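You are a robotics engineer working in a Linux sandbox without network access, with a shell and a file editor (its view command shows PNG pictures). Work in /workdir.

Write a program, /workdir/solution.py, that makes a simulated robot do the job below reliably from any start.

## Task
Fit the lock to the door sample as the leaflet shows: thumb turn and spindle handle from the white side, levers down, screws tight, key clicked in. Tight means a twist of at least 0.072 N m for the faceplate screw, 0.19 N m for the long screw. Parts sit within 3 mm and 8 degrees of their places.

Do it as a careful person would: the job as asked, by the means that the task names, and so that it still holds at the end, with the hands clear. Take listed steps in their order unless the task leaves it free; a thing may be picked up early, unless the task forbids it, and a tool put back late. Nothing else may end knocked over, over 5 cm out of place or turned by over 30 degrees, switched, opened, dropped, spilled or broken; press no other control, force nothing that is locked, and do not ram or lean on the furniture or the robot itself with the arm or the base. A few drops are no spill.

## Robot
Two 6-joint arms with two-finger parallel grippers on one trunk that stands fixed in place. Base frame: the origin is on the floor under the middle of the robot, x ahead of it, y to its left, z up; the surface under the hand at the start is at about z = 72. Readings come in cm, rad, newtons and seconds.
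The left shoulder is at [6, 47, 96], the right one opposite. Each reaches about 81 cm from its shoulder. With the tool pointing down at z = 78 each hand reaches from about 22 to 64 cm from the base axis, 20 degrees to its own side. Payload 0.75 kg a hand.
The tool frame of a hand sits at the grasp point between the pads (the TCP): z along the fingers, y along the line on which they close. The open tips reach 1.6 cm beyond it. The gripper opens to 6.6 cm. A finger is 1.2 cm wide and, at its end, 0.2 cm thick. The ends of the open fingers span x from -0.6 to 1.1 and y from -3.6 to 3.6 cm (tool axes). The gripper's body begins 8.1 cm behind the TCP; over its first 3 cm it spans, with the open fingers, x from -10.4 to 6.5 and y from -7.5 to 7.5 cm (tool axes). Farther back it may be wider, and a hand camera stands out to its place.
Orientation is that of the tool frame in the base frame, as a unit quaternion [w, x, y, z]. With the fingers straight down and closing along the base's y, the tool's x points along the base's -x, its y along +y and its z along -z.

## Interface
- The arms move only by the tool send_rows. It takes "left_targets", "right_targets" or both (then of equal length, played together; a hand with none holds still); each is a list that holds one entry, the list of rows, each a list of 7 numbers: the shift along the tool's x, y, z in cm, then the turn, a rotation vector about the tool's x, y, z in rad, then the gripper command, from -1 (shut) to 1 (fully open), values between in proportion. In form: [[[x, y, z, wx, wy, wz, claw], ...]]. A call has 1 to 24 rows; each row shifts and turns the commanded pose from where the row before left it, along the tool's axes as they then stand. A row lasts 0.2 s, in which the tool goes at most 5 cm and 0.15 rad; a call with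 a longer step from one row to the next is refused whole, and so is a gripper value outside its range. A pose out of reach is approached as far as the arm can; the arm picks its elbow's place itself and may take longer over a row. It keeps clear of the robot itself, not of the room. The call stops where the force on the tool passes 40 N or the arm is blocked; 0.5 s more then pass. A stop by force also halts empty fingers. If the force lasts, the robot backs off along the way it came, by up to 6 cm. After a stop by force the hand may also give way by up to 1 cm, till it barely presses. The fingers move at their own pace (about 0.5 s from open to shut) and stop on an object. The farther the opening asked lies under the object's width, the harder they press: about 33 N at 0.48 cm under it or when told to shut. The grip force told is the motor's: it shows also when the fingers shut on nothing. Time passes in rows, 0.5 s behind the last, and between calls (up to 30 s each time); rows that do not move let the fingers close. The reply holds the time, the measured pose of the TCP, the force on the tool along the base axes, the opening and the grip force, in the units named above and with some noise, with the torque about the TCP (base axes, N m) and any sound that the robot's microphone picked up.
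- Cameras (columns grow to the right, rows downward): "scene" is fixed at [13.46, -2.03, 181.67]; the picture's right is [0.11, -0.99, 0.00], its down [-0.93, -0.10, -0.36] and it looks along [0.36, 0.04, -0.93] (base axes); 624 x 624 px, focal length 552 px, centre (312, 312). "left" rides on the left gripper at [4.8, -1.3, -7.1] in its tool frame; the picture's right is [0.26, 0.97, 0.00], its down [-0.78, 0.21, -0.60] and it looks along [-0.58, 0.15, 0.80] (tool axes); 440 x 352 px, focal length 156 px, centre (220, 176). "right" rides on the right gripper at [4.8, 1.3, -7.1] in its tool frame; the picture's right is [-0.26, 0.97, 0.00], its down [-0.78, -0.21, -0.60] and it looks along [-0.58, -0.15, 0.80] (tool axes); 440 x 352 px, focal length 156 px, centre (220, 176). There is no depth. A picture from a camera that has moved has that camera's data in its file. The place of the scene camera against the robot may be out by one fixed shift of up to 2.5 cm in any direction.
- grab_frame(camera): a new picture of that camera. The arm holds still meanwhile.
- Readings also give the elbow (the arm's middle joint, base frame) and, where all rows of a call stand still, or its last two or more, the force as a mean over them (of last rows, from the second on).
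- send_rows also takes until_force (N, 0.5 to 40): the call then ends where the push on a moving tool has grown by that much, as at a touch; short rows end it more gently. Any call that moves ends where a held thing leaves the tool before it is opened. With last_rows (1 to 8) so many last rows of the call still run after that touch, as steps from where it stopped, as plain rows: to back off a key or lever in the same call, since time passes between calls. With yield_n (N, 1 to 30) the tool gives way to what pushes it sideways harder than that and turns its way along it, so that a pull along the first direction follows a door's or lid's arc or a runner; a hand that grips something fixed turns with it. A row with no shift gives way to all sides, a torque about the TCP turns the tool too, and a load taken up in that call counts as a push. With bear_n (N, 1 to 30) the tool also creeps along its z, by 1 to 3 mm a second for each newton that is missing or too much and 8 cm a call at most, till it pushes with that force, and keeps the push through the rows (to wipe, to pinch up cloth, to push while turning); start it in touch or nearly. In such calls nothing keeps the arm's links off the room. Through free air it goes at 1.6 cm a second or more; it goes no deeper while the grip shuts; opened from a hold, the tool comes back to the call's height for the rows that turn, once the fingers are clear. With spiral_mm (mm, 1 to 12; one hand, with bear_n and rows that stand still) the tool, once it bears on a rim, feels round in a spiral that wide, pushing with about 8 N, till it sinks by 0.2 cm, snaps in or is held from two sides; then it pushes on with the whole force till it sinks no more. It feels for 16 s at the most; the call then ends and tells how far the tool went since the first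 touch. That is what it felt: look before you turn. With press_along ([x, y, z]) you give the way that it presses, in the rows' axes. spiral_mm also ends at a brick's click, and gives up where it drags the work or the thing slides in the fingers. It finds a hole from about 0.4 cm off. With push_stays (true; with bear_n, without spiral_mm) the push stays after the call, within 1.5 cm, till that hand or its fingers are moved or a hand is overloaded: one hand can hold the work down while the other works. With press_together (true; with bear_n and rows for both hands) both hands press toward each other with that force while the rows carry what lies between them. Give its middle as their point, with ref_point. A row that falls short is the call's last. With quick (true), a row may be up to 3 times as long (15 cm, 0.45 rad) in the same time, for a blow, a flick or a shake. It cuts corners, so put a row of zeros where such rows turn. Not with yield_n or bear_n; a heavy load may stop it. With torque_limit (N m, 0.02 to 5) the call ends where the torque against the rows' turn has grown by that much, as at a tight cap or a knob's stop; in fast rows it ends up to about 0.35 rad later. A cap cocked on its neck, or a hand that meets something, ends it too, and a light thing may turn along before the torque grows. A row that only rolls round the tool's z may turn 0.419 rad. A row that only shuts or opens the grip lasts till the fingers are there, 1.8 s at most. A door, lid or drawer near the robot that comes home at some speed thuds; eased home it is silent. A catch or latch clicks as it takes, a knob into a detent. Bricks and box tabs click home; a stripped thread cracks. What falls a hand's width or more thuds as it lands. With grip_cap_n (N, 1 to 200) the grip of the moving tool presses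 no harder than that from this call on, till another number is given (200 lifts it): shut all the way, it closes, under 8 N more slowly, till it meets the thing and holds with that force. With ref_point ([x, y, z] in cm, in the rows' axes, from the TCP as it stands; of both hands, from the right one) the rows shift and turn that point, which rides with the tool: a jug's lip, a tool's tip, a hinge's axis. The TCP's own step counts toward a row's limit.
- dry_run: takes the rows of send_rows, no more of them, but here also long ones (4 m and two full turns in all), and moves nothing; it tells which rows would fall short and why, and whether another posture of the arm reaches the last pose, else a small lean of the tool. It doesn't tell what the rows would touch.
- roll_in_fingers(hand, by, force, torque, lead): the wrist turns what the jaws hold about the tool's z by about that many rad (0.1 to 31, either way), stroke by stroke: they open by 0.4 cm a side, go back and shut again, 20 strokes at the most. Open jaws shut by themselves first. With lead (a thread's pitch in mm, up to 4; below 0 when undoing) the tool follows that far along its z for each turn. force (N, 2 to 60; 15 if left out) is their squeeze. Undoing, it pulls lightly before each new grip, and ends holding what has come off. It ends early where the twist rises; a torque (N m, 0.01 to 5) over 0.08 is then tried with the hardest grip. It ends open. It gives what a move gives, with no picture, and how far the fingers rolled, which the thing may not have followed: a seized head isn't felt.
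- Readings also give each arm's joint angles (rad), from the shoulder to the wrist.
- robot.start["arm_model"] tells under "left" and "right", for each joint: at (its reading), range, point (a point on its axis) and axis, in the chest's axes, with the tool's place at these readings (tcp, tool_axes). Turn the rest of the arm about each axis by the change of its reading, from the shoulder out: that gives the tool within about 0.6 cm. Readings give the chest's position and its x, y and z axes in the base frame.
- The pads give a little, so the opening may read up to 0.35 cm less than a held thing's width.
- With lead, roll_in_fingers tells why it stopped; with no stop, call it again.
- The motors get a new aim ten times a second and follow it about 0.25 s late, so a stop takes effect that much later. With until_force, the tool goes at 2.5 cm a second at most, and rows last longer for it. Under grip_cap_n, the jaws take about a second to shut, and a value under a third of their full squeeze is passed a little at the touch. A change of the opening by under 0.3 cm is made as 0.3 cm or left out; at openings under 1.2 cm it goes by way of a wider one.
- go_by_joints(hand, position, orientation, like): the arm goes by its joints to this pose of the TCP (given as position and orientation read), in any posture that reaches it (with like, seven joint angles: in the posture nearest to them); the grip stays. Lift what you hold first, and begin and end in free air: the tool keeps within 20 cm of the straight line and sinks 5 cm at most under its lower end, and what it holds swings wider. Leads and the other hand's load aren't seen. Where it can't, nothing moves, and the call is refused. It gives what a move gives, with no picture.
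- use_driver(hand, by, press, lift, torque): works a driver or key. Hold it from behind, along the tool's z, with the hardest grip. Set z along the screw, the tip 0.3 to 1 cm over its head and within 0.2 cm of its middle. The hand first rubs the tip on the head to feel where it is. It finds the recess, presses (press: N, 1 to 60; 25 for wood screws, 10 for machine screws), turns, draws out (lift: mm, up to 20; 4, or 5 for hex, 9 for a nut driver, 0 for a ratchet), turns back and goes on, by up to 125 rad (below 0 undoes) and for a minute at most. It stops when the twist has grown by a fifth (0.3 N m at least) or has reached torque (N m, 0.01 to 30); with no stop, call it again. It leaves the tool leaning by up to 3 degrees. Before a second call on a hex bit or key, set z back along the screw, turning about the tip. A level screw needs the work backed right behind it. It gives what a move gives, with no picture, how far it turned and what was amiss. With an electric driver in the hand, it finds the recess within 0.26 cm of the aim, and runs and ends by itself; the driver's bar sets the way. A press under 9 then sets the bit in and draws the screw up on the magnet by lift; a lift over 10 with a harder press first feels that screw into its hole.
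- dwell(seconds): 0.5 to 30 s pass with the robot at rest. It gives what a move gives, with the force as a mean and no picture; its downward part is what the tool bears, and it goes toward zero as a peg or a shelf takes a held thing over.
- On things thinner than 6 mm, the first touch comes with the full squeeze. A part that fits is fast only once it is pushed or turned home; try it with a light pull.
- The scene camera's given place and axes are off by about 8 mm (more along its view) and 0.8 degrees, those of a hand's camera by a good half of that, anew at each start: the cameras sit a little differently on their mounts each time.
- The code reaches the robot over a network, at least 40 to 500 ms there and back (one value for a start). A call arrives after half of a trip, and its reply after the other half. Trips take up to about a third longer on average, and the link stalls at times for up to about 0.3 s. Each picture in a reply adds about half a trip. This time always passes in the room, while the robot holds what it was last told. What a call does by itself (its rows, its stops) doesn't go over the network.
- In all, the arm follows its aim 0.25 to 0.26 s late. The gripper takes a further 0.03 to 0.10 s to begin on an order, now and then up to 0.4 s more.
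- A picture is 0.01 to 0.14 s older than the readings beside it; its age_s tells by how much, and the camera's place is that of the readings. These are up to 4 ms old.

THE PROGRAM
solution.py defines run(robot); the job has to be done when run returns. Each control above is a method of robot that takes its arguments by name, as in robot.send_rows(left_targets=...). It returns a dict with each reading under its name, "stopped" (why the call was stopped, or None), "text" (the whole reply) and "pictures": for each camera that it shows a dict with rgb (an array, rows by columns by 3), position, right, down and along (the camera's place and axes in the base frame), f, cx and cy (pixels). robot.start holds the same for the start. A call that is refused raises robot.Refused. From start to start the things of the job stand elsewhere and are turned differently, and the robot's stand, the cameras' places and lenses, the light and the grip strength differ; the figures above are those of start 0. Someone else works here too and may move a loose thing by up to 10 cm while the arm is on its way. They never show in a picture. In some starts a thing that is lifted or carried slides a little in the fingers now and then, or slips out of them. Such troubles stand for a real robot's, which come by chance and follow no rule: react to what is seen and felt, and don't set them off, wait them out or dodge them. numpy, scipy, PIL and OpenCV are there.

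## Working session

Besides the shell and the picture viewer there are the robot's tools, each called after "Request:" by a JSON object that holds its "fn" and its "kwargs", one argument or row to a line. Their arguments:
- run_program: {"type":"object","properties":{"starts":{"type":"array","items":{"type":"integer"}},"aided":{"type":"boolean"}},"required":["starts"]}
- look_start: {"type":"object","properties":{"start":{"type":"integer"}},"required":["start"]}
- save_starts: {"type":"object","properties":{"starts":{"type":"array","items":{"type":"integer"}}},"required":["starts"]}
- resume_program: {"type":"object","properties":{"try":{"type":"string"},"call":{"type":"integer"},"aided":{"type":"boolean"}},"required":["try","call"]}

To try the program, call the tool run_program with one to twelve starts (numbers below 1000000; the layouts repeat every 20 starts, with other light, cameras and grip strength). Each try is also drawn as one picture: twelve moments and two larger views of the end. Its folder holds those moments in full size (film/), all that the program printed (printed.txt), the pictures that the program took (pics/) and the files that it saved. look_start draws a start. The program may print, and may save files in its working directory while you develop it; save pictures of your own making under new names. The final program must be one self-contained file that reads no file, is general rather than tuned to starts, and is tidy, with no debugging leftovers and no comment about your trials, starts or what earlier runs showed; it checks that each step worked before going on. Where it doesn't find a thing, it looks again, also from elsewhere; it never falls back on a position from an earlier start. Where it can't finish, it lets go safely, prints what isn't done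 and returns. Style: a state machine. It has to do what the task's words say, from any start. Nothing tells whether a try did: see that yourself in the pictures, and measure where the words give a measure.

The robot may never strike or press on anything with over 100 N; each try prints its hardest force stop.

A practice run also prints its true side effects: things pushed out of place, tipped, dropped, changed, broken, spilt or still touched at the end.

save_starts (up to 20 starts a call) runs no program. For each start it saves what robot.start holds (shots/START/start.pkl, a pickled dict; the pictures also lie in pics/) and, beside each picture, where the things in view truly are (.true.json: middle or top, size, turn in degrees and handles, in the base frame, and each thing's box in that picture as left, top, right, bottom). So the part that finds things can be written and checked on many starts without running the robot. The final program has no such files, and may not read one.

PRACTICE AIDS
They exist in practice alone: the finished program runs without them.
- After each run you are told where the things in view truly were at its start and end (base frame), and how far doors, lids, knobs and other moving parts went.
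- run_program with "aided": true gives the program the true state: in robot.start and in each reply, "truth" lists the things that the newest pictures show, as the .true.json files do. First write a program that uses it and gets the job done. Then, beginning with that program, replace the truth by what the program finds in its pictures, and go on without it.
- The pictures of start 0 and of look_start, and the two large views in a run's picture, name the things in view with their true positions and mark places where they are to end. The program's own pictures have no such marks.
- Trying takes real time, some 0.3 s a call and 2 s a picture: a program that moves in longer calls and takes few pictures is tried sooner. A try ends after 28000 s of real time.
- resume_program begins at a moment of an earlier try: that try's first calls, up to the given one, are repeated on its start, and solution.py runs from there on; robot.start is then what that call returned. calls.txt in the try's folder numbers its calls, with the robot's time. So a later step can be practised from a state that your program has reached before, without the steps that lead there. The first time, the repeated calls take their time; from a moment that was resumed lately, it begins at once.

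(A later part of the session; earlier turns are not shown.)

```bash
cd /workdir && cat src/78_fitting.py src/50_scene.py src/45_search.py
```

```text
# ----------------------------------------------------------------------------
# Putting a part into its hole.
# ----------------------------------------------------------------------------

class Inserting(Handling):
    def oversee(self, course, distance):
        """Has the free arm watch the part and its hole, if it can, across the view of the hand that bears it."""
        eye, way = course.part.bearer.other, course.way
        balls = course.part.shape.balls(course.place(course.entry + 1))[:, :3]
        hole = place(course.place(course.entry), course.tip)
        across = unit(np.cross(way, hole - eye.other.camera.pose[:3, 3]))
        across *= np.sign(across @ (hole - eye.shoulder[:3, 3]))
        direction = across + 0.5 * way if way[2] < -0.5 else (0.8, 0.3 * way[1], -0.5)
        near = balls[np.linalg.norm(balls - hole, axis=1) < 0.8 * distance]
        points = np.vstack([near[::len(near) // 8 + 1], hole + np.outer((-2, 0, 0, 2), X)])
        tools = [course.tool(course.entry / 2), course.tool(0), course.tool(0) @ pose(-STANDOFF * Z)]
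        try:
            self.watch(eye, points, direction, distance, [eye.other.nearest(tool, eye.other.joints) for tool in tools])
        except Trouble:
            return []
        return [eye]

    def glance(self, course, eyes):
        """The hand that bears the part, and those that watch, see how it stands to the door."""
        marks = [self.door] * (course.parent.parent is self.door) + [course.parent]
        if self.lock.parent is self.door and course.way[2] < -0.5 and self.door in marks:
            marks.insert(1, self.lock)
        self.check_hold(course.part.bearer, eyes, marks)

    def creep(self, course, eyes, beyond, aside=(0, 0)):
        """Takes aim from 1 cm off and goes on slowly, one way, as if the tip went in by so much."""
        arm = course.part.bearer
        if course.short < course.entry + 0.3:
            arm.lean(course.tool(course.entry + 0.3, aside), -course.way)
        arm.line(course.tool(course.entry + 1, aside))
        self.glance(course, eyes)
        for short in (0.6, 0.25):
            arm.follow(arm.track([course.tool(course.entry + short, aside)]))
        arm.follow(arm.track([course.tool(course.entry - beyond, aside)]), pace=0.06, free=False)

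    def enter(self, course, eyes, beyond):
        """Creeps up to the hole, time and again, until the tip goes in. Where a good aim fails, it aims aside."""
        aims = [(0, 0), (0, 0), (0, 0.07), (0, -0.07), (0.07, 0), (-0.07, 0), (0, 0.14), (0, -0.14)]
        self.glance(course, eyes)
        for attempt in range(12):
            if course.short < course.entry - beyond:
                return
            self.creep(course, eyes, beyond, aims[0])
            if attempt > 1 and course.short > course.entry - 0.55 * beyond and course.part not in self.screws:
                self.stir(course, 0.25, 1.5)
            if course.short < course.entry - 0.55 * beyond:
                return
            if np.linalg.norm(course.miss()[:2] - aims[0]) < 0.09:
                aims.append(aims.pop(0))
            course.part.loosen(0.05 * course.part.play)
        raise Trouble(f"the {course.part.name} does not go in")

    def stir(self, course, radius, force):
        """Leans the part on what stops it, leads it twice round its way and rocks it about that."""
        arm, tools = course.part.bearer, []
        axis, tool = pose(place(course.part.pose, course.tip), course.frame), course.tool(course.short)
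        for share in np.linspace(0, 1, 25)[1:]:
            size, angle = radius * np.sin(np.pi * share) ** 0.5, 4 * np.pi * share
            step = pose((size * np.cos(angle), size * np.sin(angle), 0.15), turn(Z * size * 0.2 * np.sin(1.5 * angle)))
            tools.append(axis @ step @ inverse(axis) @ tool)
        arm.target = arm.joints
        arm.follow(arm.track(tools), pace=0.6, force=force * course.way, free=False)

    def bear(self, course, stride, force):
        """Aims the part a stride further and pushes on it; a hand that backs the work pushes back."""
        arm = course.part.bearer
        if arm.other.backing is not None:
            arm.other.lean(arm.other.backing, -course.way, -min(force + 1, 9) * course.way)
        miss = difference(course.tool(course.short), arm.tool.pose)
        miss[:3] -= course.way * (miss[:3] @ course.way)
        course.trim = 0.75 * course.trim + 0.6 * miss / max(1, 2.5 * np.linalg.norm(miss[:3]), 25 * np.linalg.norm(miss[3:]))
        arm.lean(nudged(course.tool(course.short - stride), course.trim), course.way, force * course.way)

    def slide(self, course, near, limit=5.0, longest=0.8):
        """Slides a part that has gone in on to within `near` of its seat, and stirs it where it sticks."""
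        stride, force, patience = 0.3, 0.5, 3.0
        while course.short > near and patience > 0:
            before, most = course.short, limit * (0.6 if patience == 3 else 1)
            self.bear(course, stride, force)
            gain = before - course.short
            if gain < 0.08 and force >= most:
                force *= 0.7
                self.stir(course, 0.3 - 0.05 * patience, force)
                patience -= 0.2 if before - course.short > 0.1 else 1
            force = np.clip(force + np.clip(1.5 - 2 * gain / stride, -1, 1.5), 0, most)
            stride = np.clip(1.3 * gain + 0.1, 0.1, min(longest, course.short + 0.2))
        return course.short <= near

    def press(self, course, forces):
        """Pushes on a part by one force after the other, until it clicks or strays; tells whether it clicked."""
        clicks = self.scene.clicks
        for force in forces:
            self.bear(course, 0.1, force)
            if self.scene.clicks > clicks or np.linalg.norm(course.miss()[:2]) > 0.3 + 0.02 * force:
                break
        return self.scene.clicks > clicks

    def send_home(self, course, eyes, limit):
        """Slides and presses a part on by a force up to a limit, and sees whether it is home."""
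        arm = course.part.bearer
        if self.slide(course, 0.45, limit):
            self.press(course, np.linspace(0, limit, 5)[1:])
        if arm.other.backing is not None:
            self.bear(course, 0, limit / 2)
        self.bear(course, 0, 0)
        self.door.loosen(lying(self.door.pose, 0.2, 0.7))
        self.see([arm, *eyes], self.door, course.parent, course.part)
        return course.short < 0.15

    def squeeze(self, course):
        """Both hands press toward each other, harder and harder, until the part snaps in."""
        clicks, still = self.scene.clicks, [[[0, 0, 0, 0, 0, 0, -1]] * 14]
        for force in (9, 12, 16, 20, 25):
            reply = course.part.bearer.call(self.robot.send_rows, left_targets=still, right_targets=still,
                                            bear_n=force, press_together=True)
            if self.scene.clicks > clicks or reply["stopped"]:
                break
        for arm in self.scene.arms:
            arm.rest()

    def draw_bit(self, course):
        """Pulls lightly and turns back by degrees, as the twist that is left clamps the bit in the recess."""
        arm, seated, short = self.driver.bearer, self.driver.pose, course.short
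        for angle in np.arange(0, 18, 1.5):
            arm.lean(nudged(seated, np.r_[0.8 * Z, angle * DEG * Z]) @ inverse(self.driver.local), Z)
            if course.short > short + 0.45:
                break
        arm.line(shifted(arm.tool.pose, 4 * Z), free=False)

    def draw_out(self, course):
        """Takes a part back from its hole, if a light pull does it."""
        arm = course.part.bearer
        if np.linalg.norm(course.miss()[:2]) < 2 and -2 < course.short < course.entry + 0.5:
            if course.parent in self.screws:
                self.draw_bit(course)
            else:
                arm.haul(shifted(arm.tool.pose, (course.short - course.hover) * course.way), 6)
                arm.relax()


# ----------------------------------------------------------------------------
# The scene: a tree of frames whose errors one Kalman filter keeps track of.
# ----------------------------------------------------------------------------

def both(rotation):
    return np.kron(np.eye(2), rotation)


class Frame:
    """A pose relative to a parent frame; its error is a step in the parent's axes."""

    def __init__(self, scene, parent, local, covariance):
        self.scene, self.parent, self.local = scene, parent, local
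        self.slot = scene.enrol(self, covariance)

    @property
    def pose(self):
        return self.local if self.parent is None else self.parent.pose @ self.local

    def inherited(self, parent):
        """The parent's axes, and how the errors of the scene move this frame by way of that parent."""
        if parent is None:
            return np.eye(3), np.zeros((6, len(self.scene.covariance)))
        above = parent.pose
        return above[:3, :3], carry(self.pose[:3, 3] - above[:3, 3]) @ parent.effect()

    def own_effect(self):
        return np.eye(6)

    def effect(self, against=None):
        """How the errors of the scene move this frame, in base axes; or move it against another."""
        rotation, result = self.inherited(self.parent)
        result[:, self.slot] += both(rotation) @ self.own_effect()
        return result if against is None else result - self.inherited(against)[1]

    def spread(self, against=None):
        effect = self.effect(against)
        return effect @ self.scene.covariance @ effect.T

    def correct(self, step):
        self.local = nudged(self.local, step)

    def loosen(self, covariance):
        """Adds doubt, given in the frame's own axes."""
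        turned = both(self.local[:3, :3])
        self.scene.covariance[self.slot, self.slot] += turned @ covariance @ turned.T

    def reset(self, parent, local, covariance):
        """Forgets all that was known of the frame."""
        self.parent, self.local = parent, local
        self.scene.covariance[self.slot] = self.scene.covariance[:, self.slot] = 0
        self.loosen(covariance)

    def hand_to(self, parent):
        """From now on the frame moves with another parent."""
        rotation, inherited = self.inherited(parent)
        change = np.eye(len(self.scene.covariance))
        change[self.slot] = both(rotation.T) @ (self.effect() - inherited)
        self.scene.covariance = change @ self.scene.covariance @ change.T
        self.local, self.parent = self.pose if parent is None else inverse(parent.pose) @ self.pose, parent


class Thing(Frame):
    """A frame with a shape. Its play is how it may shift unnoticed, as a covariance in its own axes."""

    def __init__(self, scene, name, shape):
        super().__init__(scene, None, np.eye(4), doubt(0, 0))
        self.name, self.shape, self.known, self.play = name, shape, False, None

    def outline(self, count=24):
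        points = self.shape.balls(self.pose)[:, :3]
        return points[::max(1, len(points) // count)]

    def solids(self):
        return self.shape.solids_at(self.pose) if self.known else []


class Scene:
    def __init__(self):
        self.frames, self.arms, self.covariance = [], [], np.zeros((0, 0))
        self.clicks = 0             # how many have been heard
        self.floor = BENCH + 23     # the arms stay above it; it is lowered once all things are found

    def enrol(self, frame, covariance):
        slot = slice(len(self.covariance), len(self.covariance) + 6)
        self.covariance = np.pad(self.covariance, (0, 6))
        self.covariance[slot, slot] = covariance
        self.frames.append(frame)
        return slot

    def solids(self, without=()):
        return [solid for frame in self.frames if isinstance(frame, Thing) and frame not in without
                for solid in frame.solids()]

    def update(self, effect, prior, step, posterior):
        """Takes in that the errors' effect, which had the prior, is now this step with the posterior."""
        gain = self.covariance @ effect.T @ np.linalg.inv(prior)
        self.covariance -= gain @ (prior - posterior) @ gain.T
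        self.covariance = (self.covariance + self.covariance.T) / 2
        for frame in self.frames:
            frame.correct(gain[frame.slot] @ step)

    def tie(self, frame, against, where, covariance):
        """Takes in that a frame lies at a pose, as seen from another, within a covariance in base axes."""
        effect = frame.effect(against)
        spread = effect @ self.covariance @ effect.T
        self.update(effect, spread + covariance, difference(where, frame.pose), np.zeros((6, 6)))

    def fit(self, views, thing, extra=np.zeros((6, 6))):
        """Fits a thing to the arms' pictures near to where it is believed to be; returns also the prior."""
        effect = np.vstack([thing.effect(arm.camera) for arm in views])
        spread = (effect @ self.covariance @ effect.T + np.kron(np.eye(len(views)), doubt(0.015, 0.08))
                  + np.tile(extra, (len(views), len(views))))
        for arm, picture in views.items():
            picture.camera = arm.camera.pose
        solids = [self.solids(without=[thing]) + arm.other.solids() for arm in views]
        return Fitting(list(views.values()), solids, thing.shape, thing.pose, spread).best(), effect, spread

    def sight(self, views, thing):
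        """Learns from a picture of one arm or both where a thing is, also if it has shifted;
        tells whether they showed it."""
        fit, effect, spread = self.fit(views, thing)
        if thing.play is not None and fit.support < 0.78:
            turned = both(thing.pose[:3, :3])
            shift, _, wider = self.fit(views, thing, turned @ thing.play @ turned.T)
            step = shift.steps(thing.pose)
            rarity = min(0.07 + 0.02 * step @ np.linalg.solve(wider, step), 0.2)
            if shift.support > max(fit.support + rarity, thing.shape.LEAST):
                thing.loosen(thing.play)
                fit, spread = shift, wider
        seen = fit.support >= thing.shape.LEAST and fit.extent >= 8
        if seen:
            self.update(effect, spread, fit.steps(thing.pose), fit.covariance)
        return seen


# ----------------------------------------------------------------------------
# Search: where on the bench a shape stands, by its colours and then by its edges.
# ----------------------------------------------------------------------------

def lattice(low, high, step):
    xs, ys = (np.arange(a, b + step / 2, step) for a, b in zip(low, high))
    return np.stack([*np.meshgrid(xs, ys, indexing="ij"), np.zeros((len(xs), len(ys)))], 2)


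def ramp(value, none, full):
    return np.clip((value - none) / (full - none), 0, 1)


def colours(picture):
    """How much each pixel looks like each of the COLOURS, judged against the wood of the bench."""
    logs = np.log(cv2.GaussianBlur(picture.rgb, (0, 0), 0.7) + 10)
    redness, yellowness = logs[..., 0] - logs[..., 1], logs[..., 1] - logs[..., 2]
    pixels, _ = picture.project(lattice((38, -45), (68, 45), 1) + BENCH * Z)
    u, v = pixels[picture.shows(pixels)].astype(int).T
    tones = np.column_stack([redness[v, u], yellowness[v, u]])
    wood = np.median(np.vstack([(0.18, 0.22), tones[tones.min(1) > 0.06]]), 0)
    red, green = ramp(redness - 0.4 * yellowness, 0.35, 0.55), ramp(redness, -0.12, -0.35)
    yellow = ramp(yellowness - wood[1] - 1.2 * (redness - wood[0]), 0.13, 0.3) * (1 - green)
    grey = ramp(np.maximum(redness / wood[0], yellowness / wood[1]), 0.8, 0.5) * (1 - green)
    return np.dstack([np.maximum(1 - grey - yellow - red - green, 0), grey, yellow, red, green]).astype(np.float32)


class Search:
    """Pictures of the whole bench, less what the known solids take up or hide."""
    GRAIN, MARGIN = 0.5, 60
    PLACES = lattice((22, -62), (96, 62), GRAIN)

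    def __init__(self, pictures, solids):
        self.pictures, self.solids, self.charts = pictures, solids, {}
        self.colours = [colours(picture) for picture in pictures]

    def chart(self, height):
        """The colours of all places at a height over the bench, by the pictures that show them."""
        if height not in self.charts:
            points, total, weights = self.PLACES + (BENCH + height) * Z, 0.02, 0.1
            for picture, tones in zip(self.pictures, self.colours):
                pixels, _ = picture.project(points)
                shown = picture.shows(pixels)
                shown[shown] = ~hidden(picture.eye, points[shown], self.solids, inset=-0.5)
                seen = np.zeros((*shown.shape, len(COLOURS)), np.float32)
                seen[shown] = tones[tuple(np.round(pixels[shown][:, ::-1]).astype(int).T)]
                seen[..., 1:] = 0.4 * seen[..., 1:] + 0.6 * cv2.dilate(seen[..., 1:], None)
                weight = (shown * 900 / ((points - picture.eye) ** 2).sum(2))[..., None]
                total, weights = total + weight * seen, weights + weight
            chart = cv2.GaussianBlur((total / weights).astype(np.float32), (0, 0), 0.7)
            self.charts[height] = [np.pad(layer, self.MARGIN, constant_values=0.2) for layer in np.moveaxis(chart, 2, 0)]
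        return self.charts[height]

    def match(self, spots, angle):
        """For each place, how well the spots of every colour fit there when turned by an angle."""
        rows, columns = self.PLACES.shape[:2]
        corners = np.round(spots[:, :2] @ turn(angle * Z)[:2, :2].T / self.GRAIN).astype(int) + self.MARGIN
        layers = np.array([self.chart(round(2 * height) / 2)[int(colour)][i:i + rows, j:j + columns]
                           for (i, j), (height, colour) in zip(corners, spots[:, 2:])])
        return np.prod([layers[spots[:, 3] == colour].mean(0) + 0.05 for colour in set(spots[:, 3])], 0)

    def leads(self, shape, stance, swing):
        """Merits and poses at which the shape's colours show, with wood around them. A stance is a pose
        over the origin, from which the shape may be turned by the swing either way."""
        spots = np.column_stack([place(stance, shape.spots[:, :3]), shape.spots[:, 3]])
        around = lattice((-25, -25), (25, 25), self.GRAIN).reshape(-1, 3) + spots[:, 2].min() * Z
        around = around[np.abs(gaps(around[:, None], 0, shape.solids_at(stance)) - 1.5) < 0.25]
        around = np.pad(RANDOM.permutation(around)[:40], ((0, 0), (0, 1)))
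        middle, angles = spots.mean(0) * [1, 1, 0, 0], np.arange(-swing, swing + 1, 6) * DEG
        merits = np.array([self.match(spots - middle, angle) * self.match(around - middle, angle) for angle in angles])
        for _ in range(6):
            k, i, j = np.unravel_index(merits.argmax(), merits.shape)
            yield merits[k, i, j], pose(self.PLACES[i, j] + BENCH * Z, turn(angles[k] * Z)) @ shifted(stance, -middle[:3])
            merits[np.cos(angles - angles[k]) > 0.9, max(i - 6, 0):i + 7, max(j - 6, 0):j + 7] = 0

    def confirm(self, shape, where, covariance, apart):
        """The shape's fit to the two pictures that show most of it; they may disagree by `apart`."""
        pictures = sorted(self.pictures, key=lambda picture: -Sighting(picture, shape, where, self.solids).weights.sum())
        covariance = np.tile(covariance, (2, 2)) + np.kron(np.eye(2), apart)
        return Fitting(pictures[:2], [self.solids] * 2, shape, where, covariance).best()

    def find(self, guises, apart):
        """The pose at which both colours and edges of one of the guises fit best, if they do."""
        leads = [(merit, where, shape) for shape, stances, swing in guises if len(self.pictures) > 1
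                 for stance in stances for merit, where in self.leads(shape, stance, swing)]
        leads.sort(key=lambda lead: -lead[0])
        best, found = 0, None
        for merit, where, shape in leads[:6 * len(guises)]:
            if merit < max(0.5 * leads[0][0], 0.1, best / 0.8):
                break
            size = 0.3 + 0.03 * np.ptp(shape.spots[:, :3], axis=0).max()
            fit = self.confirm(shape, where, doubt([size, size, 0.05], [1, 1, 6]), apart)
            if fit.support + 0.2 * merit > 0.6 and merit * fit.support ** 2 > best:
                step = fit.steps(where).reshape(2, 6).mean(0)
                best, found = merit * fit.support ** 2, nudged(where, step * [1, 1, 0, 0, 0, 1])
        return found
```

```bash
cd /workdir && sed -n '/== ROOM_FOR/,$p' runs/078_start96/full.txt | cut -c1-220; grep -n 'shifted\|TROUBLE' runs/078_start96/full.txt | head; sed -n '/== ROOM_FOR/,$p' runs/078_start94/full.txt | cut -c1-250
```

```text
== ROOM_FOR_LEVERS  call 523  t=1313.8  cpu 255
 TROUBLE c523 the hands find no way to shift the door sample < shift_door site_door
Could not slide the door sample to where the levers have room: the hands find no way to shift the door sample
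 TROUBLE c536 the hands find no way to shift the door sample < shift_door site_door
Could not slide the door sample to where the levers have room: the hands find no way to shift the door sample
 TROUBLE c546 the hands find no way to shift the door sample < shift_door site_door
Could not slide the door sample to where the levers have room: the hands find no way to shift the door sample
 TROUBLE c556 the hands find no way to shift the door sample < shift_door site_door
Could not slide the door sample to where the levers have room: the hands find no way to shift the door sample
 TROUBLE c566 the hands find no way to shift the door sample < shift_door site_door
Could not slide the door sample to where the levers have room: the hands find no way to shift the door sample
 TROUBLE c576 the hands find no way to shift the door sample < shift_door site_door
Could not slide the door sample to where the levers have room: the hands find no way to shift the door sample
 TROUBLE c586 the hands find no way to shift the door sample < shift_door site_door
Could not slide the door sample to where the levers have room: the hands find no way to shift the door sample
 took l door sample w3.88 2/60u q[ 1.1  0.5  1.4 -0.6  1.  -1.7]
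  [612] stopped in row 3 (left hand): the arm was blocked; the commanded pose is now the measured one
 TROUBLE c613 stopped in row 3 (left hand): the arm was blocked; the commanded pose is now the measured one < send follow lean haul shift_door return_door give_up
Not done: slide the door sample to where the levers have room; put the spindle handle in from the white side; snap the socket handle on; click the key in; slide the door sample back; take the hands clear
== END  call 613  t=1549.3  cpu 271
cpu 271
16: shifted [-14.   0.] -> [48.91  5.4 ]
58: TROUBLE c353 the cylinder has slipped < check_hold pick fetch fit_level fit_cylinder
60: TROUBLE c359 the right arm finds no place to look from < vantage watch regain recover
86: TROUBLE c523 the hands find no way to shift the door sample < shift_door site_door
88: TROUBLE c536 the hands find no way to shift the door sample < shift_door site_door
90: TROUBLE c546 the hands find no way to shift the door sample < shift_door site_door
92: TROUBLE c556 the hands find no way to shift the door sample < shift_door site_door
94: TROUBLE c566 the hands find no way to shift the door sample < shift_door site_door
96: TROUBLE c576 the hands find no way to shift the door sample < shift_door site_door
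98: TROUBLE c586 the hands find no way to shift the door sample < shift_door site_door
== ROOM_FOR_LEVERS  call 540  t=1156.2  cpu 290
== SPINDLE  call 540  t=1156.2  cpu 291
 took l spindle handle w1.81 -51/90d q[0.1 0.6 1.9 0.1 0.7 0.1]
 took r spindle handle w1.66 114/14u q[0.6 0.7 1.3 1.4 1.3 0.8]
  fit245 c577 lr spindle handle 0.76/242 [0.17 0.26 0.02 | -2.5 0.5 -0.2] chi 1.7 SHIFT(0.66)
 took l spindle handle w1.63 -72/26u q[0.7 0.2 1.8 1.5 0.5 1.6]
 enter [ 0.08  0.01 -0.2 ] [-0.01  0.02  0.53] -89/36u
 slide 6.67@0(-1,0) 6.10@0(-0,0) 5.39@0(0,-1) 4.68@0(0,-1) 3.92@0(1,-1) 3.20@0(0,0) 2.53@0(0,0) 1.86@0(0,-0) 1.13@0(-0,0) 0.40@0(0,-0)
 press 0.07@2(0,-0) -0.04@3(-0,0) -0.05@5(0,0) -0.03@6(1,-1)
  fit263 c617 lr spindle handle 0.67/156 [-0.02 0.04 0.05 | -1.1 -0.3 0.0] chi 0.7 SHIFT(0.54)
 seat [ 0.08  0.14 -0.  ] []
 final [-0.02  0.33 -0.15]
== SOCKET  call 622  t=1317.9  cpu 328
  fit270 c628 r socket handle 0.40/116 [-0.23 -0.35 -0.05 | -0.2 0.1 -0.1] chi 3.6 UNSEEN
 TROUBLE c628 the socket handle is not where it was < clasp take pick fetch fit_level fit_socket
Could not snap the socket handle on: the socket handle is not where it was
  fit274 c646 r socket handle 0.48/140 [-0.05 -0.04 0.01 | -0.1 -0.0 -0.1] chi 0.8 UNSEEN
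 TROUBLE c646 the socket handle is not where it was < clasp take pick fetch fit_level fit_socket
Could not snap the socket handle on: the socket handle is not where it was
 took r socket handle w1.79 -32/76d q[ 0.8  0.9  1.3 -0.3  1.   1.6]
 took l socket handle w1.63 -61/35u q[0.9 0.5 1.3 0.4 0.4 1.6]
 took r socket handle w1.66 89/16u q[0.7 0.6 1.2 1.4 0.8 1.1]
  fit295 c707 rl spindle handle 0.69/39 [0.00 -0.20 0.01 | 0.3 -0.2 0.0] chi 0.6 SHIFT(0.61)
  fit297 c707 rl socket handle 0.75/152 [0.06 -0.23 0.24 | 2.5 -1.2 -1.4] chi 1.0 SHIFT(0.54)
 enter [ 0.1   0.01 -0.29] [-0.04  0.02  0.51] 92/40u
 slide 0.94@0(-0,0) 0.35@0(1,-0)
 press 0.24@1(1,0) 0.25@3(1,1) 0.23@4(1,1) 0.24@6(1,1)
  fit310 c738 r spindle handle 0.00/0 [0.00 0.00 0.00 | 0.0 0.0 0.0] chi 0.0 UNSEEN
 seat [ 0.1   0.04 -0.22] []
  [741] heard: snap
 squeezed [0.11 0.25 0.17]
 TROUBLE c751 the socket handle has not stayed home < fit_level fit_socket
Could not snap the socket handle on: the socket handle has not stayed home
  fit318 c767 r door sample 0.81/216 [0.03 0.35 0.10 | 0.2 -0.1 -0.6] chi 1.2 SHIFT(0.69)
 took r socket handle w1.71 91/35u q[0.6 0.8 1.3 1.3 0.8 1.3]
  fit327 c780 rl spindle handle 0.00/0 [0.00 0.00 0.00 | 0.0 0.0 0.0] chi 0.0 UNSEEN
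  fit332 c785 l spindle handle 0.70/81 [0.02 0.08 -0.00 | 1.6 0.2 0.7] chi 0.9 SHIFT(0.54)
 slide 
 press 0.12@1(0,-2) -0.00@3(0,-1) -0.08@4(1,-1) -0.16@6(1,-1)
  fit336 c802 r spindle handle 0.00/0 [0.00 0.00 0.00 | 0.0 0.0 0.0] chi 0.0 UNSEEN
  fit337 c802 r socket handle 0.71/70 [-0.02 -0.24 -0.01 | -1.3 -0.0 0.3] chi 0.9 SHIFT(0.44)
 seat [ 0.03 -0.08 -0.05] []
 final [ 0.02 -0.   -0.1 ]
== KEY  call 810  t=1689.1  cpu 379
 took r key w5.39 37/50d q[ 0.5  1.1  0.9  0.3  0.4 -0.3]
 took l key w0.13 -108/8u q[0.6 0.7 1.  1.6 1.2 1.2]
  fit352 c848 rl key 0.82/57 [-0.03 0.26 -0.12 | 1.8 0.9 0.8] chi 1.1 SHIFT(0.74)
  fit354 c851 rl key 0.78/60 [-0.01 0.17 -0.16 | 2.4 0.2 0.3] chi 1.3 SHIFT(0.71)
 took r key w2.38 96/17u q[0.8 0.6 1.3 1.5 0.8 0.7]
 enter [-0.02  0.07 -0.34] [ 0.05 -0.03  0.54] 92/34u
 slide 1.76@0(-0,-0) 1.44@0(1,0) 1.06@0(1,0) 0.77@0(1,1) 0.60@1(1,1) 0.56@2(1,1) 0.43@3(1,0)
 press 0.43@2(1,0) 0.43@3(1,0) 0.29@5(0,0) 0.18@6(0,0)
  [880] heard: snap
  fit372 c882 rl cylinder 0.30/49 [-0.01 0.01 0.00 | -0.1 0.1 0.0] chi 0.5 UNSEEN
 seat [ 0.04  0.04 -0.09] []
 final [-0.01  0.05 -0.09]
== DOOR_BACK  call 887  t=1817.4  cpu 405
 took l door sample w3.87 0/50d q[ 1.1  0.5  1.6 -0.7  0.9  1.6]
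 haul left 0.03
 noted door sample [55.3  5.6 72. ] 1
 shifted [12.3  -1.74] -> [55.02  5.47]
== CLEAR  call 925  t=1887.8  cpu 408
The lock is fitted.
== END  call 927  t=1890.0  cpu 408
cpu 409
```

```bash
cd /workdir && cat src/30_models.py src/40_vision.py | head -c 29000; ls runs/078_start96
```

```text
# ----------------------------------------------------------------------------
# The things of the job.
# ----------------------------------------------------------------------------

DOOR_TOP, PLATE_FACE, HOLE_HEIGHT, PROUD = 18.5, 2.92, 13.5, 0.9
PILOT_X, LONG_SCREW_X, SPINDLE_X, CYLINDER_X = 10.1, -5.2, 3.5, -3.5
NECK, BEND, LEVER, TUBE, SPINDLE = 4.65, 1.38, 10.85, 0.95, 7.6
SCREWS = [("near screw", 2.4, (0, 4, 1.45)), ("far screw", 2.4, (0, 0, 1.45)), ("long screw", 5.8, (0, -4, 1.75))]
FINGERTIP = np.array([0.35, 0, 1.1])


def door_shape(lock_in=False):
    """Origin under the middle of the base; y to the white side, x to the spindle's end."""
    s, floor = Shape(), DOOR_TOP - 0.3
    s.LEAST = 0.58
    s.block((-14.5, -8.5, 0), (14.5, 8.5, 1.9), DARK, 0.5, without=[-Z])
    s.block((-13.52, -1.97, 1.9), (13.52, 1.97, floor), without=[Z])
    if not lock_in:
        s.outline([(-11.62, -1.2, DOOR_TOP), (11.62, -1.2, DOOR_TOP),
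                   (11.62, 1.2, DOOR_TOP), (-11.62, 1.2, DOOR_TOP)], Z, ANY, 0.5)
        s.outline([(-7.66, -0.8, floor), (7.66, -0.8, floor), (7.66, 0.8, floor), (-7.66, 0.8, floor)], Z, DARK)
    for side in (-1, 1):
        face = side * PLATE_FACE
        s.tint("grey", (-13, side * 7, 1.5), (13, side * 7, 1.5), 6)
        s.tint("green", (-12.5, -2, 7 + 3 * side), (12.5, -2, 7 + 3 * side), 8)
        s.edge((-13.52, side * 1.97, DOOR_TOP), (13.52, side * 1.97, DOOR_TOP), Z, side * Y)
        s.edge((side * 13.52, -1.97, DOOR_TOP), (side * 13.52, 1.97, DOOR_TOP), Z, side * X)
        s.box((-13.52, side * 1.2, floor), (13.52, side * 1.97, DOOR_TOP))
        s.box((side * 11.62, -1.97, floor), (side * 13.52, 1.97, DOOR_TOP))
        s.box((-8.5, side * 1.97, 11.5), (7.5, face, 15.5))
        s.outline([(-8.5, face, 11.5), (7.5, face, 11.5), (7.5, face, 15.5), (-8.5, face, 15.5)], side * Y)
        s.ring((SPINDLE_X, face, HOLE_HEIGHT), side * Y, 0.7, DARK, 2)
        s.ring((CYLINDER_X, face, HOLE_HEIGHT), side * Y, 0.93, DARK, 2, arc=2.4)
        s.outline([(-4.2, face, 12.91), (-6.08, face, 12.91), (-6.08, face, 14.09), (-4.2, face, 14.09)],
                  side * Y, DARK, 2, closed=False)
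        if not lock_in:
            s.ring((side * PILOT_X, 0, floor), Z, 0.25, DARK, 2)
    return s


def lock_shape():
    """Origin in the middle of the faceplate's top; x to the latch."""
    s = Shape()
    s.tint("grey", (-11, 0, 0), (-3.5, 0, 0), 5)
    s.tint("grey", (8.5, 0, 0), (11, 0, 0), 3)
    s.tint("yellow", (-1.4, 0, 0.8), (0.7, 0, 0.8), 3)
    s.tint("yellow", (4.8, 0, 0.5), (6.2, 0, 0.5), 2)
    s.box((-11.5, -1.11, -0.3), (11.5, 1.11, 0))
    s.outline([(-11.5, -1.11, 0), (11.5, -1.11, 0), (11.5, 1.11, 0), (-11.5, 1.11, 0)], Z)
    s.ring((LONG_SCREW_X, 0, 0), Z, 0.25, DARK, 2)
    s.block((-2.12, -0.41, 0), (1.37, 0.41, 1.96), WARM, 2)
    slope = unit(Z - 1.2 * Y)
    s.edge((4.2, 0.45, 1.17), (6.8, 0.45, 1.17), Y, slope, WARM)
    s.border((4.2, -0.49, 0), (6.8, -0.49, 0), slope, -Y, WARM)
    s.border((4.2, 0.45, 0), (6.8, 0.45, 0), Y, -Z, WARM)
    s.box((4.2, -0.05, 0), (6.8, 0.45, 0.5))
    s.box((4.2, 0.35, 0), (6.8, 0.45, 1))
    for side, x in ((-1, 4.2), (1, 6.8)):
        s.ring((side * PILOT_X, 0, 0), Z, 0.285, DARK, 3)
        s.edge((x, -0.49, 0), (x, 0.45, 1.17), slope, side * X, WARM)
        s.edge((x, 0.45, 0), (x, 0.45, 1.17), Y, side * X, WARM)
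    s.block((-7.5, -0.65, -7.4), (7.5, 0.65, -0.3), without=[Z])
    return s


def cylinder_shape():
    """Origin on the barrel's axis beside the screw hole; y to the thumb turn, x away from the tail."""
    s = Shape()
    s.STEP = 0.12
    s.tint("yellow", (0, -2.3, 0.2), (0, 2.3, 0.2), 4)
    s.tint("yellow", (-1.7, -2.3, 0.2), (-1.7, 2.3, 0.2), 4)
    s.tint("grey", (-0.8, 4.8, 0.2), (0.8, 4.8, 0.2), 3)
    s.rod((0, -2.99, 0), (0, 3.12, 0), 0.8, WARM)
    s.ring((0, -2.99, 0), -Y, 0.8, WARM, rim=True, arc=2.5)
    s.block((-2.48, -2.7, -0.465), (-0.6, 2.98, 0.465), WARM, without=[X, -Y])
    s.block((-2.43, -2.99, -0.44), (-0.65, -2.7, 0.44), WARM, without=[X, Y])
    s.ring((-1.725, 0, 0.465), Z, 0.375, DARK, 2)
    s.outline([(-0.48, -3, -0.15), (0.48, -3, -0.15), (0.48, -3, 0.15), (-0.48, -3, 0.15)], -Y, DARK, 2)
    s.border((-0.69, -2.7, 0.47), (-0.69, 3.0, 0.47), unit(Z - 0.5 * X), X, ANY, 0.7)
    s.rod((0, 3.12, 0), (0, 3.74, 0), 1.25, GREY, 0.5)
    s.ring((0, 3.12, 0), -Y, 1.25, GREY, 0.5, rim=True)
    s.ring((0, 3.74, 0), Y, 1.25, GREY, 0.5, rim=True)
    s.block((-1.47, 3.77, -0.49), (1.47, 5.93, 0.49), GREY, 0.4, [-Y], rounding=0.2)
    return s


def key_shape():
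    """Origin at the shoulder; y along the blade, z across its flat."""
    s = Shape()
    s.STEP = 0.1
    s.tint("red", (-0.5, -1.6, 0), (0.5, -1.6, 0), 3)
    s.tint("grey", (0, 0.6, 0), (0, 2.1, 0), 3)
    s.block((-1.25, -2.9, -0.37), (1.25, -0.27, 0.37), RED, rounding=0.2)
    s.box((-0.44, -0.27, -0.11), (0.44, 2.6, 0.11))
    for z in (-0.11, 0.11):
        s.outline([(-0.44, 0.1, z), (-0.44, 2.6, z), (0.44, 2.6, z), (0.44, 0.1, z)], np.sign(z) * Z, GREY, 1.5, False)
    return s


def driver_shape():
    """Origin at the bit's tip; z up the body, x away from the end of the bar that stands out."""
    s = Shape()
    s.tint("yellow", (0, 0, 12), (0, 0, 21.5), 3)
    s.tint("red", (-2.7, 0, 10.2), (-2, 0, 10.2), 2)
    s.block((-2.1, -2.1, 11.15), (2.1, 2.1, 22), WARM, 0.5, rounding=0.7)
    s.rod((0, 0, 9.4), (0, 0, 11.15), 1.4, DARK)
    s.rod((0, 0, 8.6), (0, 0, 9.4), 0.63, DARK, taper=0.96)
    s.ring((0, 0, 9.4), -Z, 1.4, DARK, 0.5, rim=True)
    s.ring((0, 0, 8.6), -Z, 0.63, DARK, rim=True)
    s.rod((0, 0, 0.8), (0, 0, 8.6), 0.32)
    s.rod((0, 0, 0), (0, 0, 0.8), 0.08, ANY, 3, taper=0.275)
    s.ring((0, 0, 0), -Z, 0.08, ANY, 3, rim=True)
    for y in (-2.11, 2.11):
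        s.outline([(-1.3, y, 12.6), (1.3, y, 12.6), (1.3, y, 19), (-1.3, y, 19)], np.sign(y) * Y, DARK, 0.5)
    s.block((-3.0, -0.39, 9.78), (-1.35, 0.39, 10.64), RED, 0.5, without=[X])
    return s


def screw_shape(length):
    """Origin on top of the head; z up."""
    s = Shape()
    s.STEP, s.length = 0.1, length
    s.tint("grey", (0, 0, -0.2), (0, 0, 0.3 - length), 5)
    s.ring((0, 0, 0), Z, 0.415, ANY, 3)
    s.rod((0, 0, -0.35), (0, 0, 0), 0.415)
    s.rod((0, 0, 0.05 - length), (0, 0, -0.35), 0.225, ANY, 2)
    s.ring((0, 0, -length), -Z, 0.21, ANY, 1, rim=True)
    return s


def handle_shape(spindle):
    """Origin at the neck's free end; y along the neck to the bend, the lever along -z."""
    s = Shape()
    path = [(0, NECK + BEND * (np.sin(a) - 1), BEND * (np.cos(a) - 1)) for a in np.linspace(0, np.pi / 2, 4)]
    for a, b in zip([(0, 0, 0), *path], [*path, (0, NECK, -LEVER)]):
        s.rod(a, b, TUBE)
    s.tint("grey", (0, 0.6, 0), (0, 3.2, 0), 4)
    s.tint("grey", (0, NECK, -1.4), (0, NECK, 0.6 - LEVER), 6)
    s.ring((0, 0, 0), -Y, TUBE, ANY, 2, rim=True)
    s.ring((0, NECK, -LEVER), -Z, TUBE, ANY, 2, rim=True)
    if spindle:
        s.tint("grey", (0, 0.5 - SPINDLE, 0), (0, -1, 0), 6)
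        for z in (-0.9, 0.9):
            s.tint("wood", (0, 1 - SPINDLE, z), (0, -1.5, z), 5)
        s.block((-0.35, -SPINDLE, -0.35), (0.35, 0, 0.35), without=[Y])
    return s


def block_shape(low, high, weight=0.3):
    s = Shape()
    s.block(low, high, ANY, weight, without=[-Z])
    return s


def stand_shape(screws=()):
    """Origin in the middle of its top; with the screws that are given."""
    s = block_shape((-2, -6, -4.5), (2, 6, 0))
    s.tint("wood", (0, -6, 1.2), (0, 6, 1.2), 4)
    for screw in screws:
        head = (*screw.local[:2, 3], 1.2)
        s.tint("grey", head, head, 1)
        s = s.joined(screw.shape, screw.local)
    return s


def tool_block_shape():
    s = block_shape((-3.5, -5.25, 0), (3.5, 5.25, 7))
    s.ring((0, 0, 7), Z, 0.52, DARK, 3)
    return s


def leaflet_shape():
    """Origin under the middle of its foot; the board leans back along x."""
    s = Shape()
    s.STEP, low, high = 0.8, np.array([-9.65, 0, 0.2]), np.array([5.3, 0, 26.5])
    face = unit(np.cross(high - low, Y))
    for level in (low + 0.06 * (high - low), (low + high) / 2):
        s.tint("grey", level - 20 * Y, level + 20 * Y, 15)
    s.outline([low - 21 * Y, low + 21 * Y, high + 21 * Y, high - 21 * Y], face, BRIGHT)
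    s.solids.append((pose((low + high) / 2 - face, axes(face, Y)), np.array([21, 15.1, 1]), False))
    return s


def rest_shape(plate, pedestal):
    """A plate on the bench with a pedestal 2 cm high; each is given by two corners."""
    s = block_shape((*plate[0], 0), (*plate[1], 0.5))
    s.box((*pedestal[0], 0.5), (*pedestal[1], 2))
    return s


def finger_shape(opening):
    """The edges of the fingers that their own camera sees, in the tool's frame."""
    s = Shape()
    s.STEP = 0.1
    for side in (-1, 1):
        def inner(x, z):
            return np.array([x, side * (opening / 2 + 0.105 * (1.6 - z)), z])

        face = unit([0, -side, -0.105])
        s.border(inner(-0.1, 1.62), inner(0.81, 1.62), face, Z, DARK, 2)
        s.border(inner(-0.1, 1.62), inner(-2.56, -5), face, -X, DARK)
        s.border(inner(1.07, -4.27), inner(1.97, -5.22), face, -X, DARK)
        s.border(inner(0.8, -5.51), inner(1.7, -5.51), face, Z, DARK)
        s.border(inner(0.92, -3.5), inner(1.07, -4.27), face, -X, DARK)
        s.border((0.81, side * (opening / 2 + 0.39), 1.62), (1.59, side * (opening / 2 + 1.91), -2.08), X, side * Y, DARK)
        for x in (-1.2, 0.02, 1.23):
            s.ring(inner(x, -6.14), face, 0.1, DARK, 0.5)
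    return s


def finger_hull(opening, side):
    corners = np.array([(0.8, 0, 1.6), (-0.2, 0, 1.6), (0.8, 0.35, 1.6), (2.9, 0.7, -5), (2.9, 2.3, -5), (-2.6, 0.7, -5),
                        (2.5, 0.7, -6.5), (2.5, 2.3, -6.5), (-3, 0.7, -6.9), (-3, 2.3, -6.9)])
    return (corners + Y * opening / 2) * [1, side, 1]


def hand_balls():
    """Balls that fill out the shut gripper: centres, their shifts for each cm of opening, and radii."""
    finger = [((0.15, 0.6), 0.27, 1.35, 0.32), ((-0.1, 0.62), 0.55, 0.45, 0.47), ((-0.35, 0.7), 0.85, -0.7, 0.62),
              ((-0.75, 0.85), 1.2, -2.2, 0.82), ((-1.3, 0, 1.3), 1.4, -4, 0.95), ((-1.7, 1.5), 1.7, -6.2, 1.4)]
    fingers = [(x, side * y, z, r, side / 2) for xs, y, z, r in finger for x in xs for side in (-1, 1)]
    body = [(x, y, -9.7, 1.9, 0) for x in (-2.2, 0, 2.2) for y in (-6, -3, 0, 3, 6)]
    body += [(5, y, -8.3, 1.8, 0) for y in (-1.2, 1.2)] + [(-8.2, y, -10.3, 2.6, 0) for y in (-1.2, 1.2)]
    balls = np.array(fingers + body + [(-4, 0, -13, 2.5, 0), (0, 0, -14, 3.5, 0), (0, 0, -19, 4, 0)])
    return balls[:, :3], np.outer(balls[:, 4], Y), balls[:, 3]


HAND_CENTRES, HAND_SHIFTS, HAND_RADII = hand_balls()


def hands(tools, openings):
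    """The centres of the gripper's balls at tool poses and openings."""
    return place(tools, HAND_CENTRES + np.multiply.outer(openings, HAND_SHIFTS))


# ----------------------------------------------------------------------------
# Vision: fitting shapes to the edges of a picture.
# ----------------------------------------------------------------------------

def sharp(slope, around):
    """What is left of a slope beyond that around it: much of an outline, little of a gleam or shadow."""
    return 1.4 * (slope - np.clip(around, np.minimum(slope, 0), np.maximum(slope, 0)))


class Picture:
    """A picture, the pose of its camera, and the part of it that the fingers leave free."""
    TURNS, SPREADS = 16, (15, 9, 5, 3, 1)

    def __init__(self, data, camera):
        self.rgb = np.asarray(data["rgb"], np.float32)
        self.camera = camera
        self.f, self.centre = data["f"], np.array([data["cx"], data["cy"]]) - 0.5
        self.free = np.ones(self.rgb.shape[:2], bool)
        red, green, blue = np.moveaxis(self.rgb, 2, 0)
        light = (red + green + blue) / 3
        self.gain = 130 / (cv2.GaussianBlur(light, (0, 0), 5) + 40)
        self.channels = cv2.GaussianBlur(np.dstack([light, 1.2 * (red - blue), 1.2 * (red - green)]), (0, 0), 0.6)
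        smooth = cv2.GaussianBlur(self.channels, (0, 0), 0.7)
        slopes = [cv2.Sobel(smooth, cv2.CV_32F, dx, 1 - dx, scale=0.125) * self.gain[..., None] for dx in (1, 0)]
        self.slopes = [sharp(slope, cv2.GaussianBlur(slope, (0, 0), 2)) for slope in slopes]
        self.maps = np.zeros((len(CUES) * self.TURNS, len(self.SPREADS), *self.free.shape), np.uint8)
        self.mapped = set()

    @property
    def eye(self):
        return self.camera[:3, 3]

    def project(self, points):
        local = (points - self.eye) @ self.camera[:3, :3]
        depth = np.maximum(local[..., 2], 0.3)
        return self.centre + self.f * local[..., :2] / depth[..., None], depth

    def ray(self, pixel):
        return self.camera[:3, :3] @ np.r_[(np.asarray(pixel) - self.centre) / self.f, 1.0]

    def shows(self, pixels, border=3):
        height, width = self.free.shape
        u, v = np.round(pixels[..., 0]).astype(int), np.round(pixels[..., 1]).astype(int)
        inside = (u >= border) & (u < width - border) & (v >= border) & (v < height - border)
        return inside & self.free[np.clip(v, 0, height - 1), np.clip(u, 0, width - 1)]

    def cover(self, points, margin):
        """Marks the hull of the points as hidden."""
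        blind = np.zeros(self.free.shape, np.uint8)
        cv2.fillConvexPoly(blind, cv2.convexHull(self.project(points)[0].astype(np.int32)), 1)
        self.free &= cv2.dilate(blind, np.ones((2 * margin + 1,) * 2, np.uint8)) == 0

    @staticmethod
    def strength(slope, cue):
        """How much a slope across an edge looks like the expected one, from 0 to 1."""
        size = np.sqrt((slope ** 2).sum(-1))
        signed = np.maximum(1.2 * (slope * CUES[cue]).sum(-1), 0.3 * size)
        return np.where(cue == ANY, size, signed)

    def edge_maps(self, kinds):
        """For kinds of edge, by cue and direction: how near such an edge is, at several spreads."""
        for kind in set(kinds) - self.mapped:
            cue, sector = divmod(kind, self.TURNS)
            c, s = np.cos(2 * np.pi * sector / self.TURNS), np.sin(2 * np.pi * sector / self.TURNS)
            across = self.slopes[0] * np.float32(c) + self.slopes[1] * np.float32(s)
            along = self.slopes[1] * np.float32(c) - self.slopes[0] * np.float32(s)
            value = self.strength(across, cue) - np.sqrt((along ** 2).sum(-1)) - 1
            value = np.maximum(value, 0).astype(np.float32)
            peak = cv2.dilate(value, np.ones((3, 3), np.uint8))
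            value = value / (peak + 5) * value / (peak + 1e-3)
            value[~self.free] = value[[0, -1]] = value[:, [0, -1]] = 0.25
            for level, spread in enumerate(self.SPREADS):
                wide = cv2.dilate(value, np.ones((2 * (spread // 2) + 1,) * 2, np.uint8))
                self.maps[kind, level] = 255 * cv2.blur(wide, (spread | 1,) * 2)
            self.mapped.add(kind)
        return self.maps

    def likeness(self, kinds, level, pixels):
        """How near each row of pixels lies to edges of their kinds, from 0 to 1."""
        u, v = np.moveaxis(np.clip(pixels + 0.5, 0, np.array(self.free.shape[::-1]) - 1).astype(np.int32), -1, 0)
        return self.edge_maps(kinds)[kinds, level, v, u].mean(-1) / 255


class Sighting:
    """The edge points that a picture should show of a shape at a pose."""

    def __init__(self, picture, shape, where, solids=()):
        self.picture, self.origin = picture, where[:3, 3]
        rotation = where[:3, :3]
        rows, keep = shape.edges_from(place(inverse(where), picture.eye))
        points = place(where, rows[:, :3])
        pixels, depth = picture.project(points)
        keep &= (depth > 1.5) & picture.shows(pixels)
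        keep[keep] = ~hidden(picture.eye, points[keep], shape.solids_at(where) + list(solids))
        self.index = np.flatnonzero(keep)
        rows, self.points, self.pixels = rows[keep], points[keep], pixels[keep]
        ahead = (np.eye(3)[:2] * picture.f - (self.pixels - picture.centre)[..., None] * Z) / depth[keep, None, None]
        ahead = ahead @ picture.camera[:3, :3].T
        self.flow = np.concatenate([ahead, np.cross((self.points - self.origin)[:, None], ahead)], 2)
        tangent = np.einsum("nij,nj->ni", ahead, rows[:, 3:6] @ rotation.T)
        outward = np.einsum("nij,nj->ni", ahead, rows[:, 6:9] @ rotation.T)
        self.normals = unit(tangent[:, ::-1] * [1, -1])
        self.normals[(self.normals * outward).sum(1) < 0] *= -1
        self.cues = rows[:, 9].astype(int)
        self.weights = rows[:, 10] * np.minimum(np.linalg.norm(tangent, axis=1) * rows[:, 11] / 3, 1.5)
        self.across = np.einsum("ni,nij->nj", self.normals, self.flow)

    def sample(self, count):
        """So many of the points, chosen by weight, and their kinds of edge."""
        share = np.cumsum(self.weights) / self.weights.sum()
        chosen = np.searchsorted(share, (np.arange(count) + 0.5) / count)
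        angles = np.arctan2(self.normals[chosen, 1], self.normals[chosen, 0])
        sectors = np.round(angles / (2 * np.pi) * Picture.TURNS).astype(int) % Picture.TURNS
        sectors = np.where(self.cues[chosen] == ANY, sectors % (Picture.TURNS // 2), sectors)
        return chosen, self.cues[chosen] * Picture.TURNS + sectors

    def search(self, covariance, count):
        """The steps within the covariance that best lay the points on edges, best first."""
        chosen, kinds = self.sample(200)
        flow, across = self.flow[chosen].reshape(-1, 6), self.across[chosen]
        prior, metric = np.linalg.inv(covariance), across.T @ across / len(across)
        steps = np.vstack([np.zeros(6), RANDOM.normal(size=(5000, 6)) @ np.linalg.cholesky(covariance).T * 1.2])
        reach = np.sqrt(np.trace(metric @ covariance))
        for level, spread in enumerate(Picture.SPREADS):
            if spread > 2 * reach + 3:
                continue
            for _ in range(2):
                pixels = self.pixels[chosen] + (steps @ flow.T).reshape(len(steps), -1, 2)
                score = self.picture.likeness(kinds, level, pixels) - 0.002 * ((steps @ prior) * steps).sum(1)
                best = self.distinct(steps[np.argsort(-score)[:600]], metric, 0.3 * spread, 100)
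                scatter = np.linalg.cholesky(np.linalg.inv(prior * 4 + metric * 6 / (0.5 * spread + 0.5) ** 2))
                steps = np.vstack([best, np.repeat(best, 2000 // len(best), 0)])
                steps[len(best):] += RANDOM.normal(size=(len(steps) - len(best), 6)) @ scatter.T
        return self.distinct(best, metric, 1.5, count)

    @staticmethod
    def distinct(steps, metric, apart, count):
        """The first steps that differ from each other by so many pixels."""
        inner = steps @ metric @ steps.T
        near = np.diag(inner)[:, None] + np.diag(inner) - 2 * inner < apart ** 2
        left, taken = np.ones(len(steps), bool), []
        while left.any() and len(taken) < count:
            taken.append(left.argmax())
            left &= ~near[taken[-1]]
        return steps[taken]

    def measure(self, reach):
        """For each point: how far off the nearest fitting edge is, in pixels, and how clear."""
        offsets = np.arange(-reach - 3, reach + 3.01, 0.5)
        line = self.pixels[:, None] + offsets[:, None] * self.normals[:, None]
        side = (self.normals[:, ::-1] * [1, -1])[:, None]
        profile = sum(cv2.remap(self.picture.channels, (line + k * side).astype(np.float32), None, cv2.INTER_CUBIC,
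                                borderMode=cv2.BORDER_REPLICATE) for k in (-1, 0, 1)) / 3
        u, v = np.round(self.pixels).astype(int).T
        slope = (profile[:, 2:] - profile[:, :-2]) * self.picture.gain[v, u, None, None]
        value = Picture.strength(0.75 * sharp(slope[:, 4:-4], (slope[:, :-8] + slope[:, 8:]) / 2), self.cues[:, None])
        before, here, after = value[:, :-2], value[:, 1:-1], value[:, 2:]
        offsets = offsets[6:-6]
        merit = np.where((here > before) & (here >= after), here, 0) * np.exp(-0.5 * (offsets / (0.6 * reach)) ** 2)
        rows, best = np.arange(len(value)), merit.argmax(1)
        before, here, after = before[rows, best], here[rows, best], after[rows, best]
        offset = offsets[best] + np.clip(0.25 * (after - before) / (2 * here - before - after + 1e-6), -0.3, 0.3)
        clarity = np.where(merit[rows, best] > 0, here ** 2 / (here ** 2 + 36), 0)
        return offset, clarity


class Fit:
    """Where each picture shows a shape, how surely, and the share of its edges that they show there."""

    def __init__(self, poses, covariance, support=0.0, extent=0.0):
        self.poses, self.covariance, self.support, self.extent = poses, covariance, support, extent

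    def steps(self, guess):
        return np.concatenate([difference(where, guess) for where in self.poses])


class Fitting:
    """The search for a shape in pictures of one moment. Each has its own pose of the shape, as its
    camera may be off; the covariance of the steps from the guess to these poses ties them together."""

    def __init__(self, pictures, solids, shape, guess, covariance):
        self.pictures, self.solids, self.shape, self.guess = pictures, solids, shape, guess
        self.start, self.prior = Fit([guess] * len(pictures), covariance), np.linalg.inv(covariance)

    def sighting(self, fit, i):
        return Sighting(self.pictures[i], self.shape, fit.poses[i], self.solids[i])

    def merit(self, fit):
        step = fit.steps(self.guess)
        return fit.support - 0.003 * step @ self.prior @ step / len(self.pictures)

    def refine(self, fit, step, used):
        """Moves a fit by a step and draws it onto the nearest edges of the pictures that are used."""
        for reach in (4, 3, 2, 2):
            fit = Fit([nudged(*pair) for pair in zip(fit.poses, step.reshape(-1, 6))], fit.covariance)
            sightings = [(i, self.sighting(fit, i)) for i in used]
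            sightings = [(i, sighting) for i, sighting in sightings if sighting.weights.sum() > 3]
            if not sightings:
                return self.start
            offset, clarity = np.hstack([sighting.measure(reach) for _, sighting in sightings])
            weights = np.hstack([sighting.weights for _, sighting in sightings])
            across = np.vstack([np.kron(np.eye(len(fit.poses))[i], sighting.across) for i, sighting in sightings])
            step, back = 0 * step, -fit.steps(self.guess)
            for scale in (0.5, 0.35, 0.25, 0.25):
                agreement = 1 / (1 + ((offset - across @ step) / (scale * reach)) ** 2)
                weighted = across.T * (weights * clarity * agreement)
                covariance = np.linalg.inv(weighted @ across + self.prior)
                step = covariance @ (weighted @ offset + self.prior @ back)
        found = clarity * np.exp(-0.5 * ((offset - across @ step) / 0.8) ** 2)
        return Fit([nudged(*pair) for pair in zip(fit.poses, step.reshape(-1, 6))], covariance,
                   np.average(found, weights=weights), weights.sum())

    def leads(self, fit, i, covariance, count):
        """Steps from a fit, within the covariance, that lay the shape on edges of one picture."""
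        sighting, own = self.sighting(fit, i), slice(6 * i, 6 * i + 6)
        if sighting.weights.sum() <= 3:
            return []
        steps = sighting.search(covariance[own, own], count)
        return steps @ np.linalg.solve(covariance[own, own], covariance[own])

    def best(self):
        every, still = range(len(self.pictures)), np.zeros(len(self.prior))
        fits = [self.refine(self.start, still, every)]
        for i in every:
            for step in self.leads(self.start, i, self.start.covariance, 3):
                fit = self.refine(self.start, step, [i])
                for j in set(every) - {i}:
                    fit = self.refine(fit, next(iter(self.leads(fit, j, 2 * fit.covariance, 1)), still), every)
                fits.append(fit)
        best = max(fits, key=self.merit)
        for i in every:
            if np.abs(self.sighting(best, i).across @ difference(best.poses[i], self.guess)).max(initial=0) > 6:
                fits += [self.refine(best, step, every) for step in self.leads(best, i, 0.1 * self.start.covariance, 3)]
        return max(fits, key=self.merit)
calls.txt
ck_CYLINDER.pkl
ck_DOOR_IN_REACH.pkl
ck_DRIVE_FAR.pkl
ck_DRIVE_LONG.pkl
ck_DRIVE_NEAR.pkl
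ck_END.pkl
ck_FIND_DOOR.pkl
ck_FIND_THINGS.pkl
ck_LOCK.pkl
ck_ROOM_FOR_LEVERS.pkl
ck_SET_FAR.pkl
ck_SET_LONG.pkl
ck_SET_NEAR.pkl
ck_STOW.pkl
ck_STOW_AGAIN.pkl
film
film.png
fits
fits.pkl
full.txt
log.pkl
pics
printed.txt
solution.py
```

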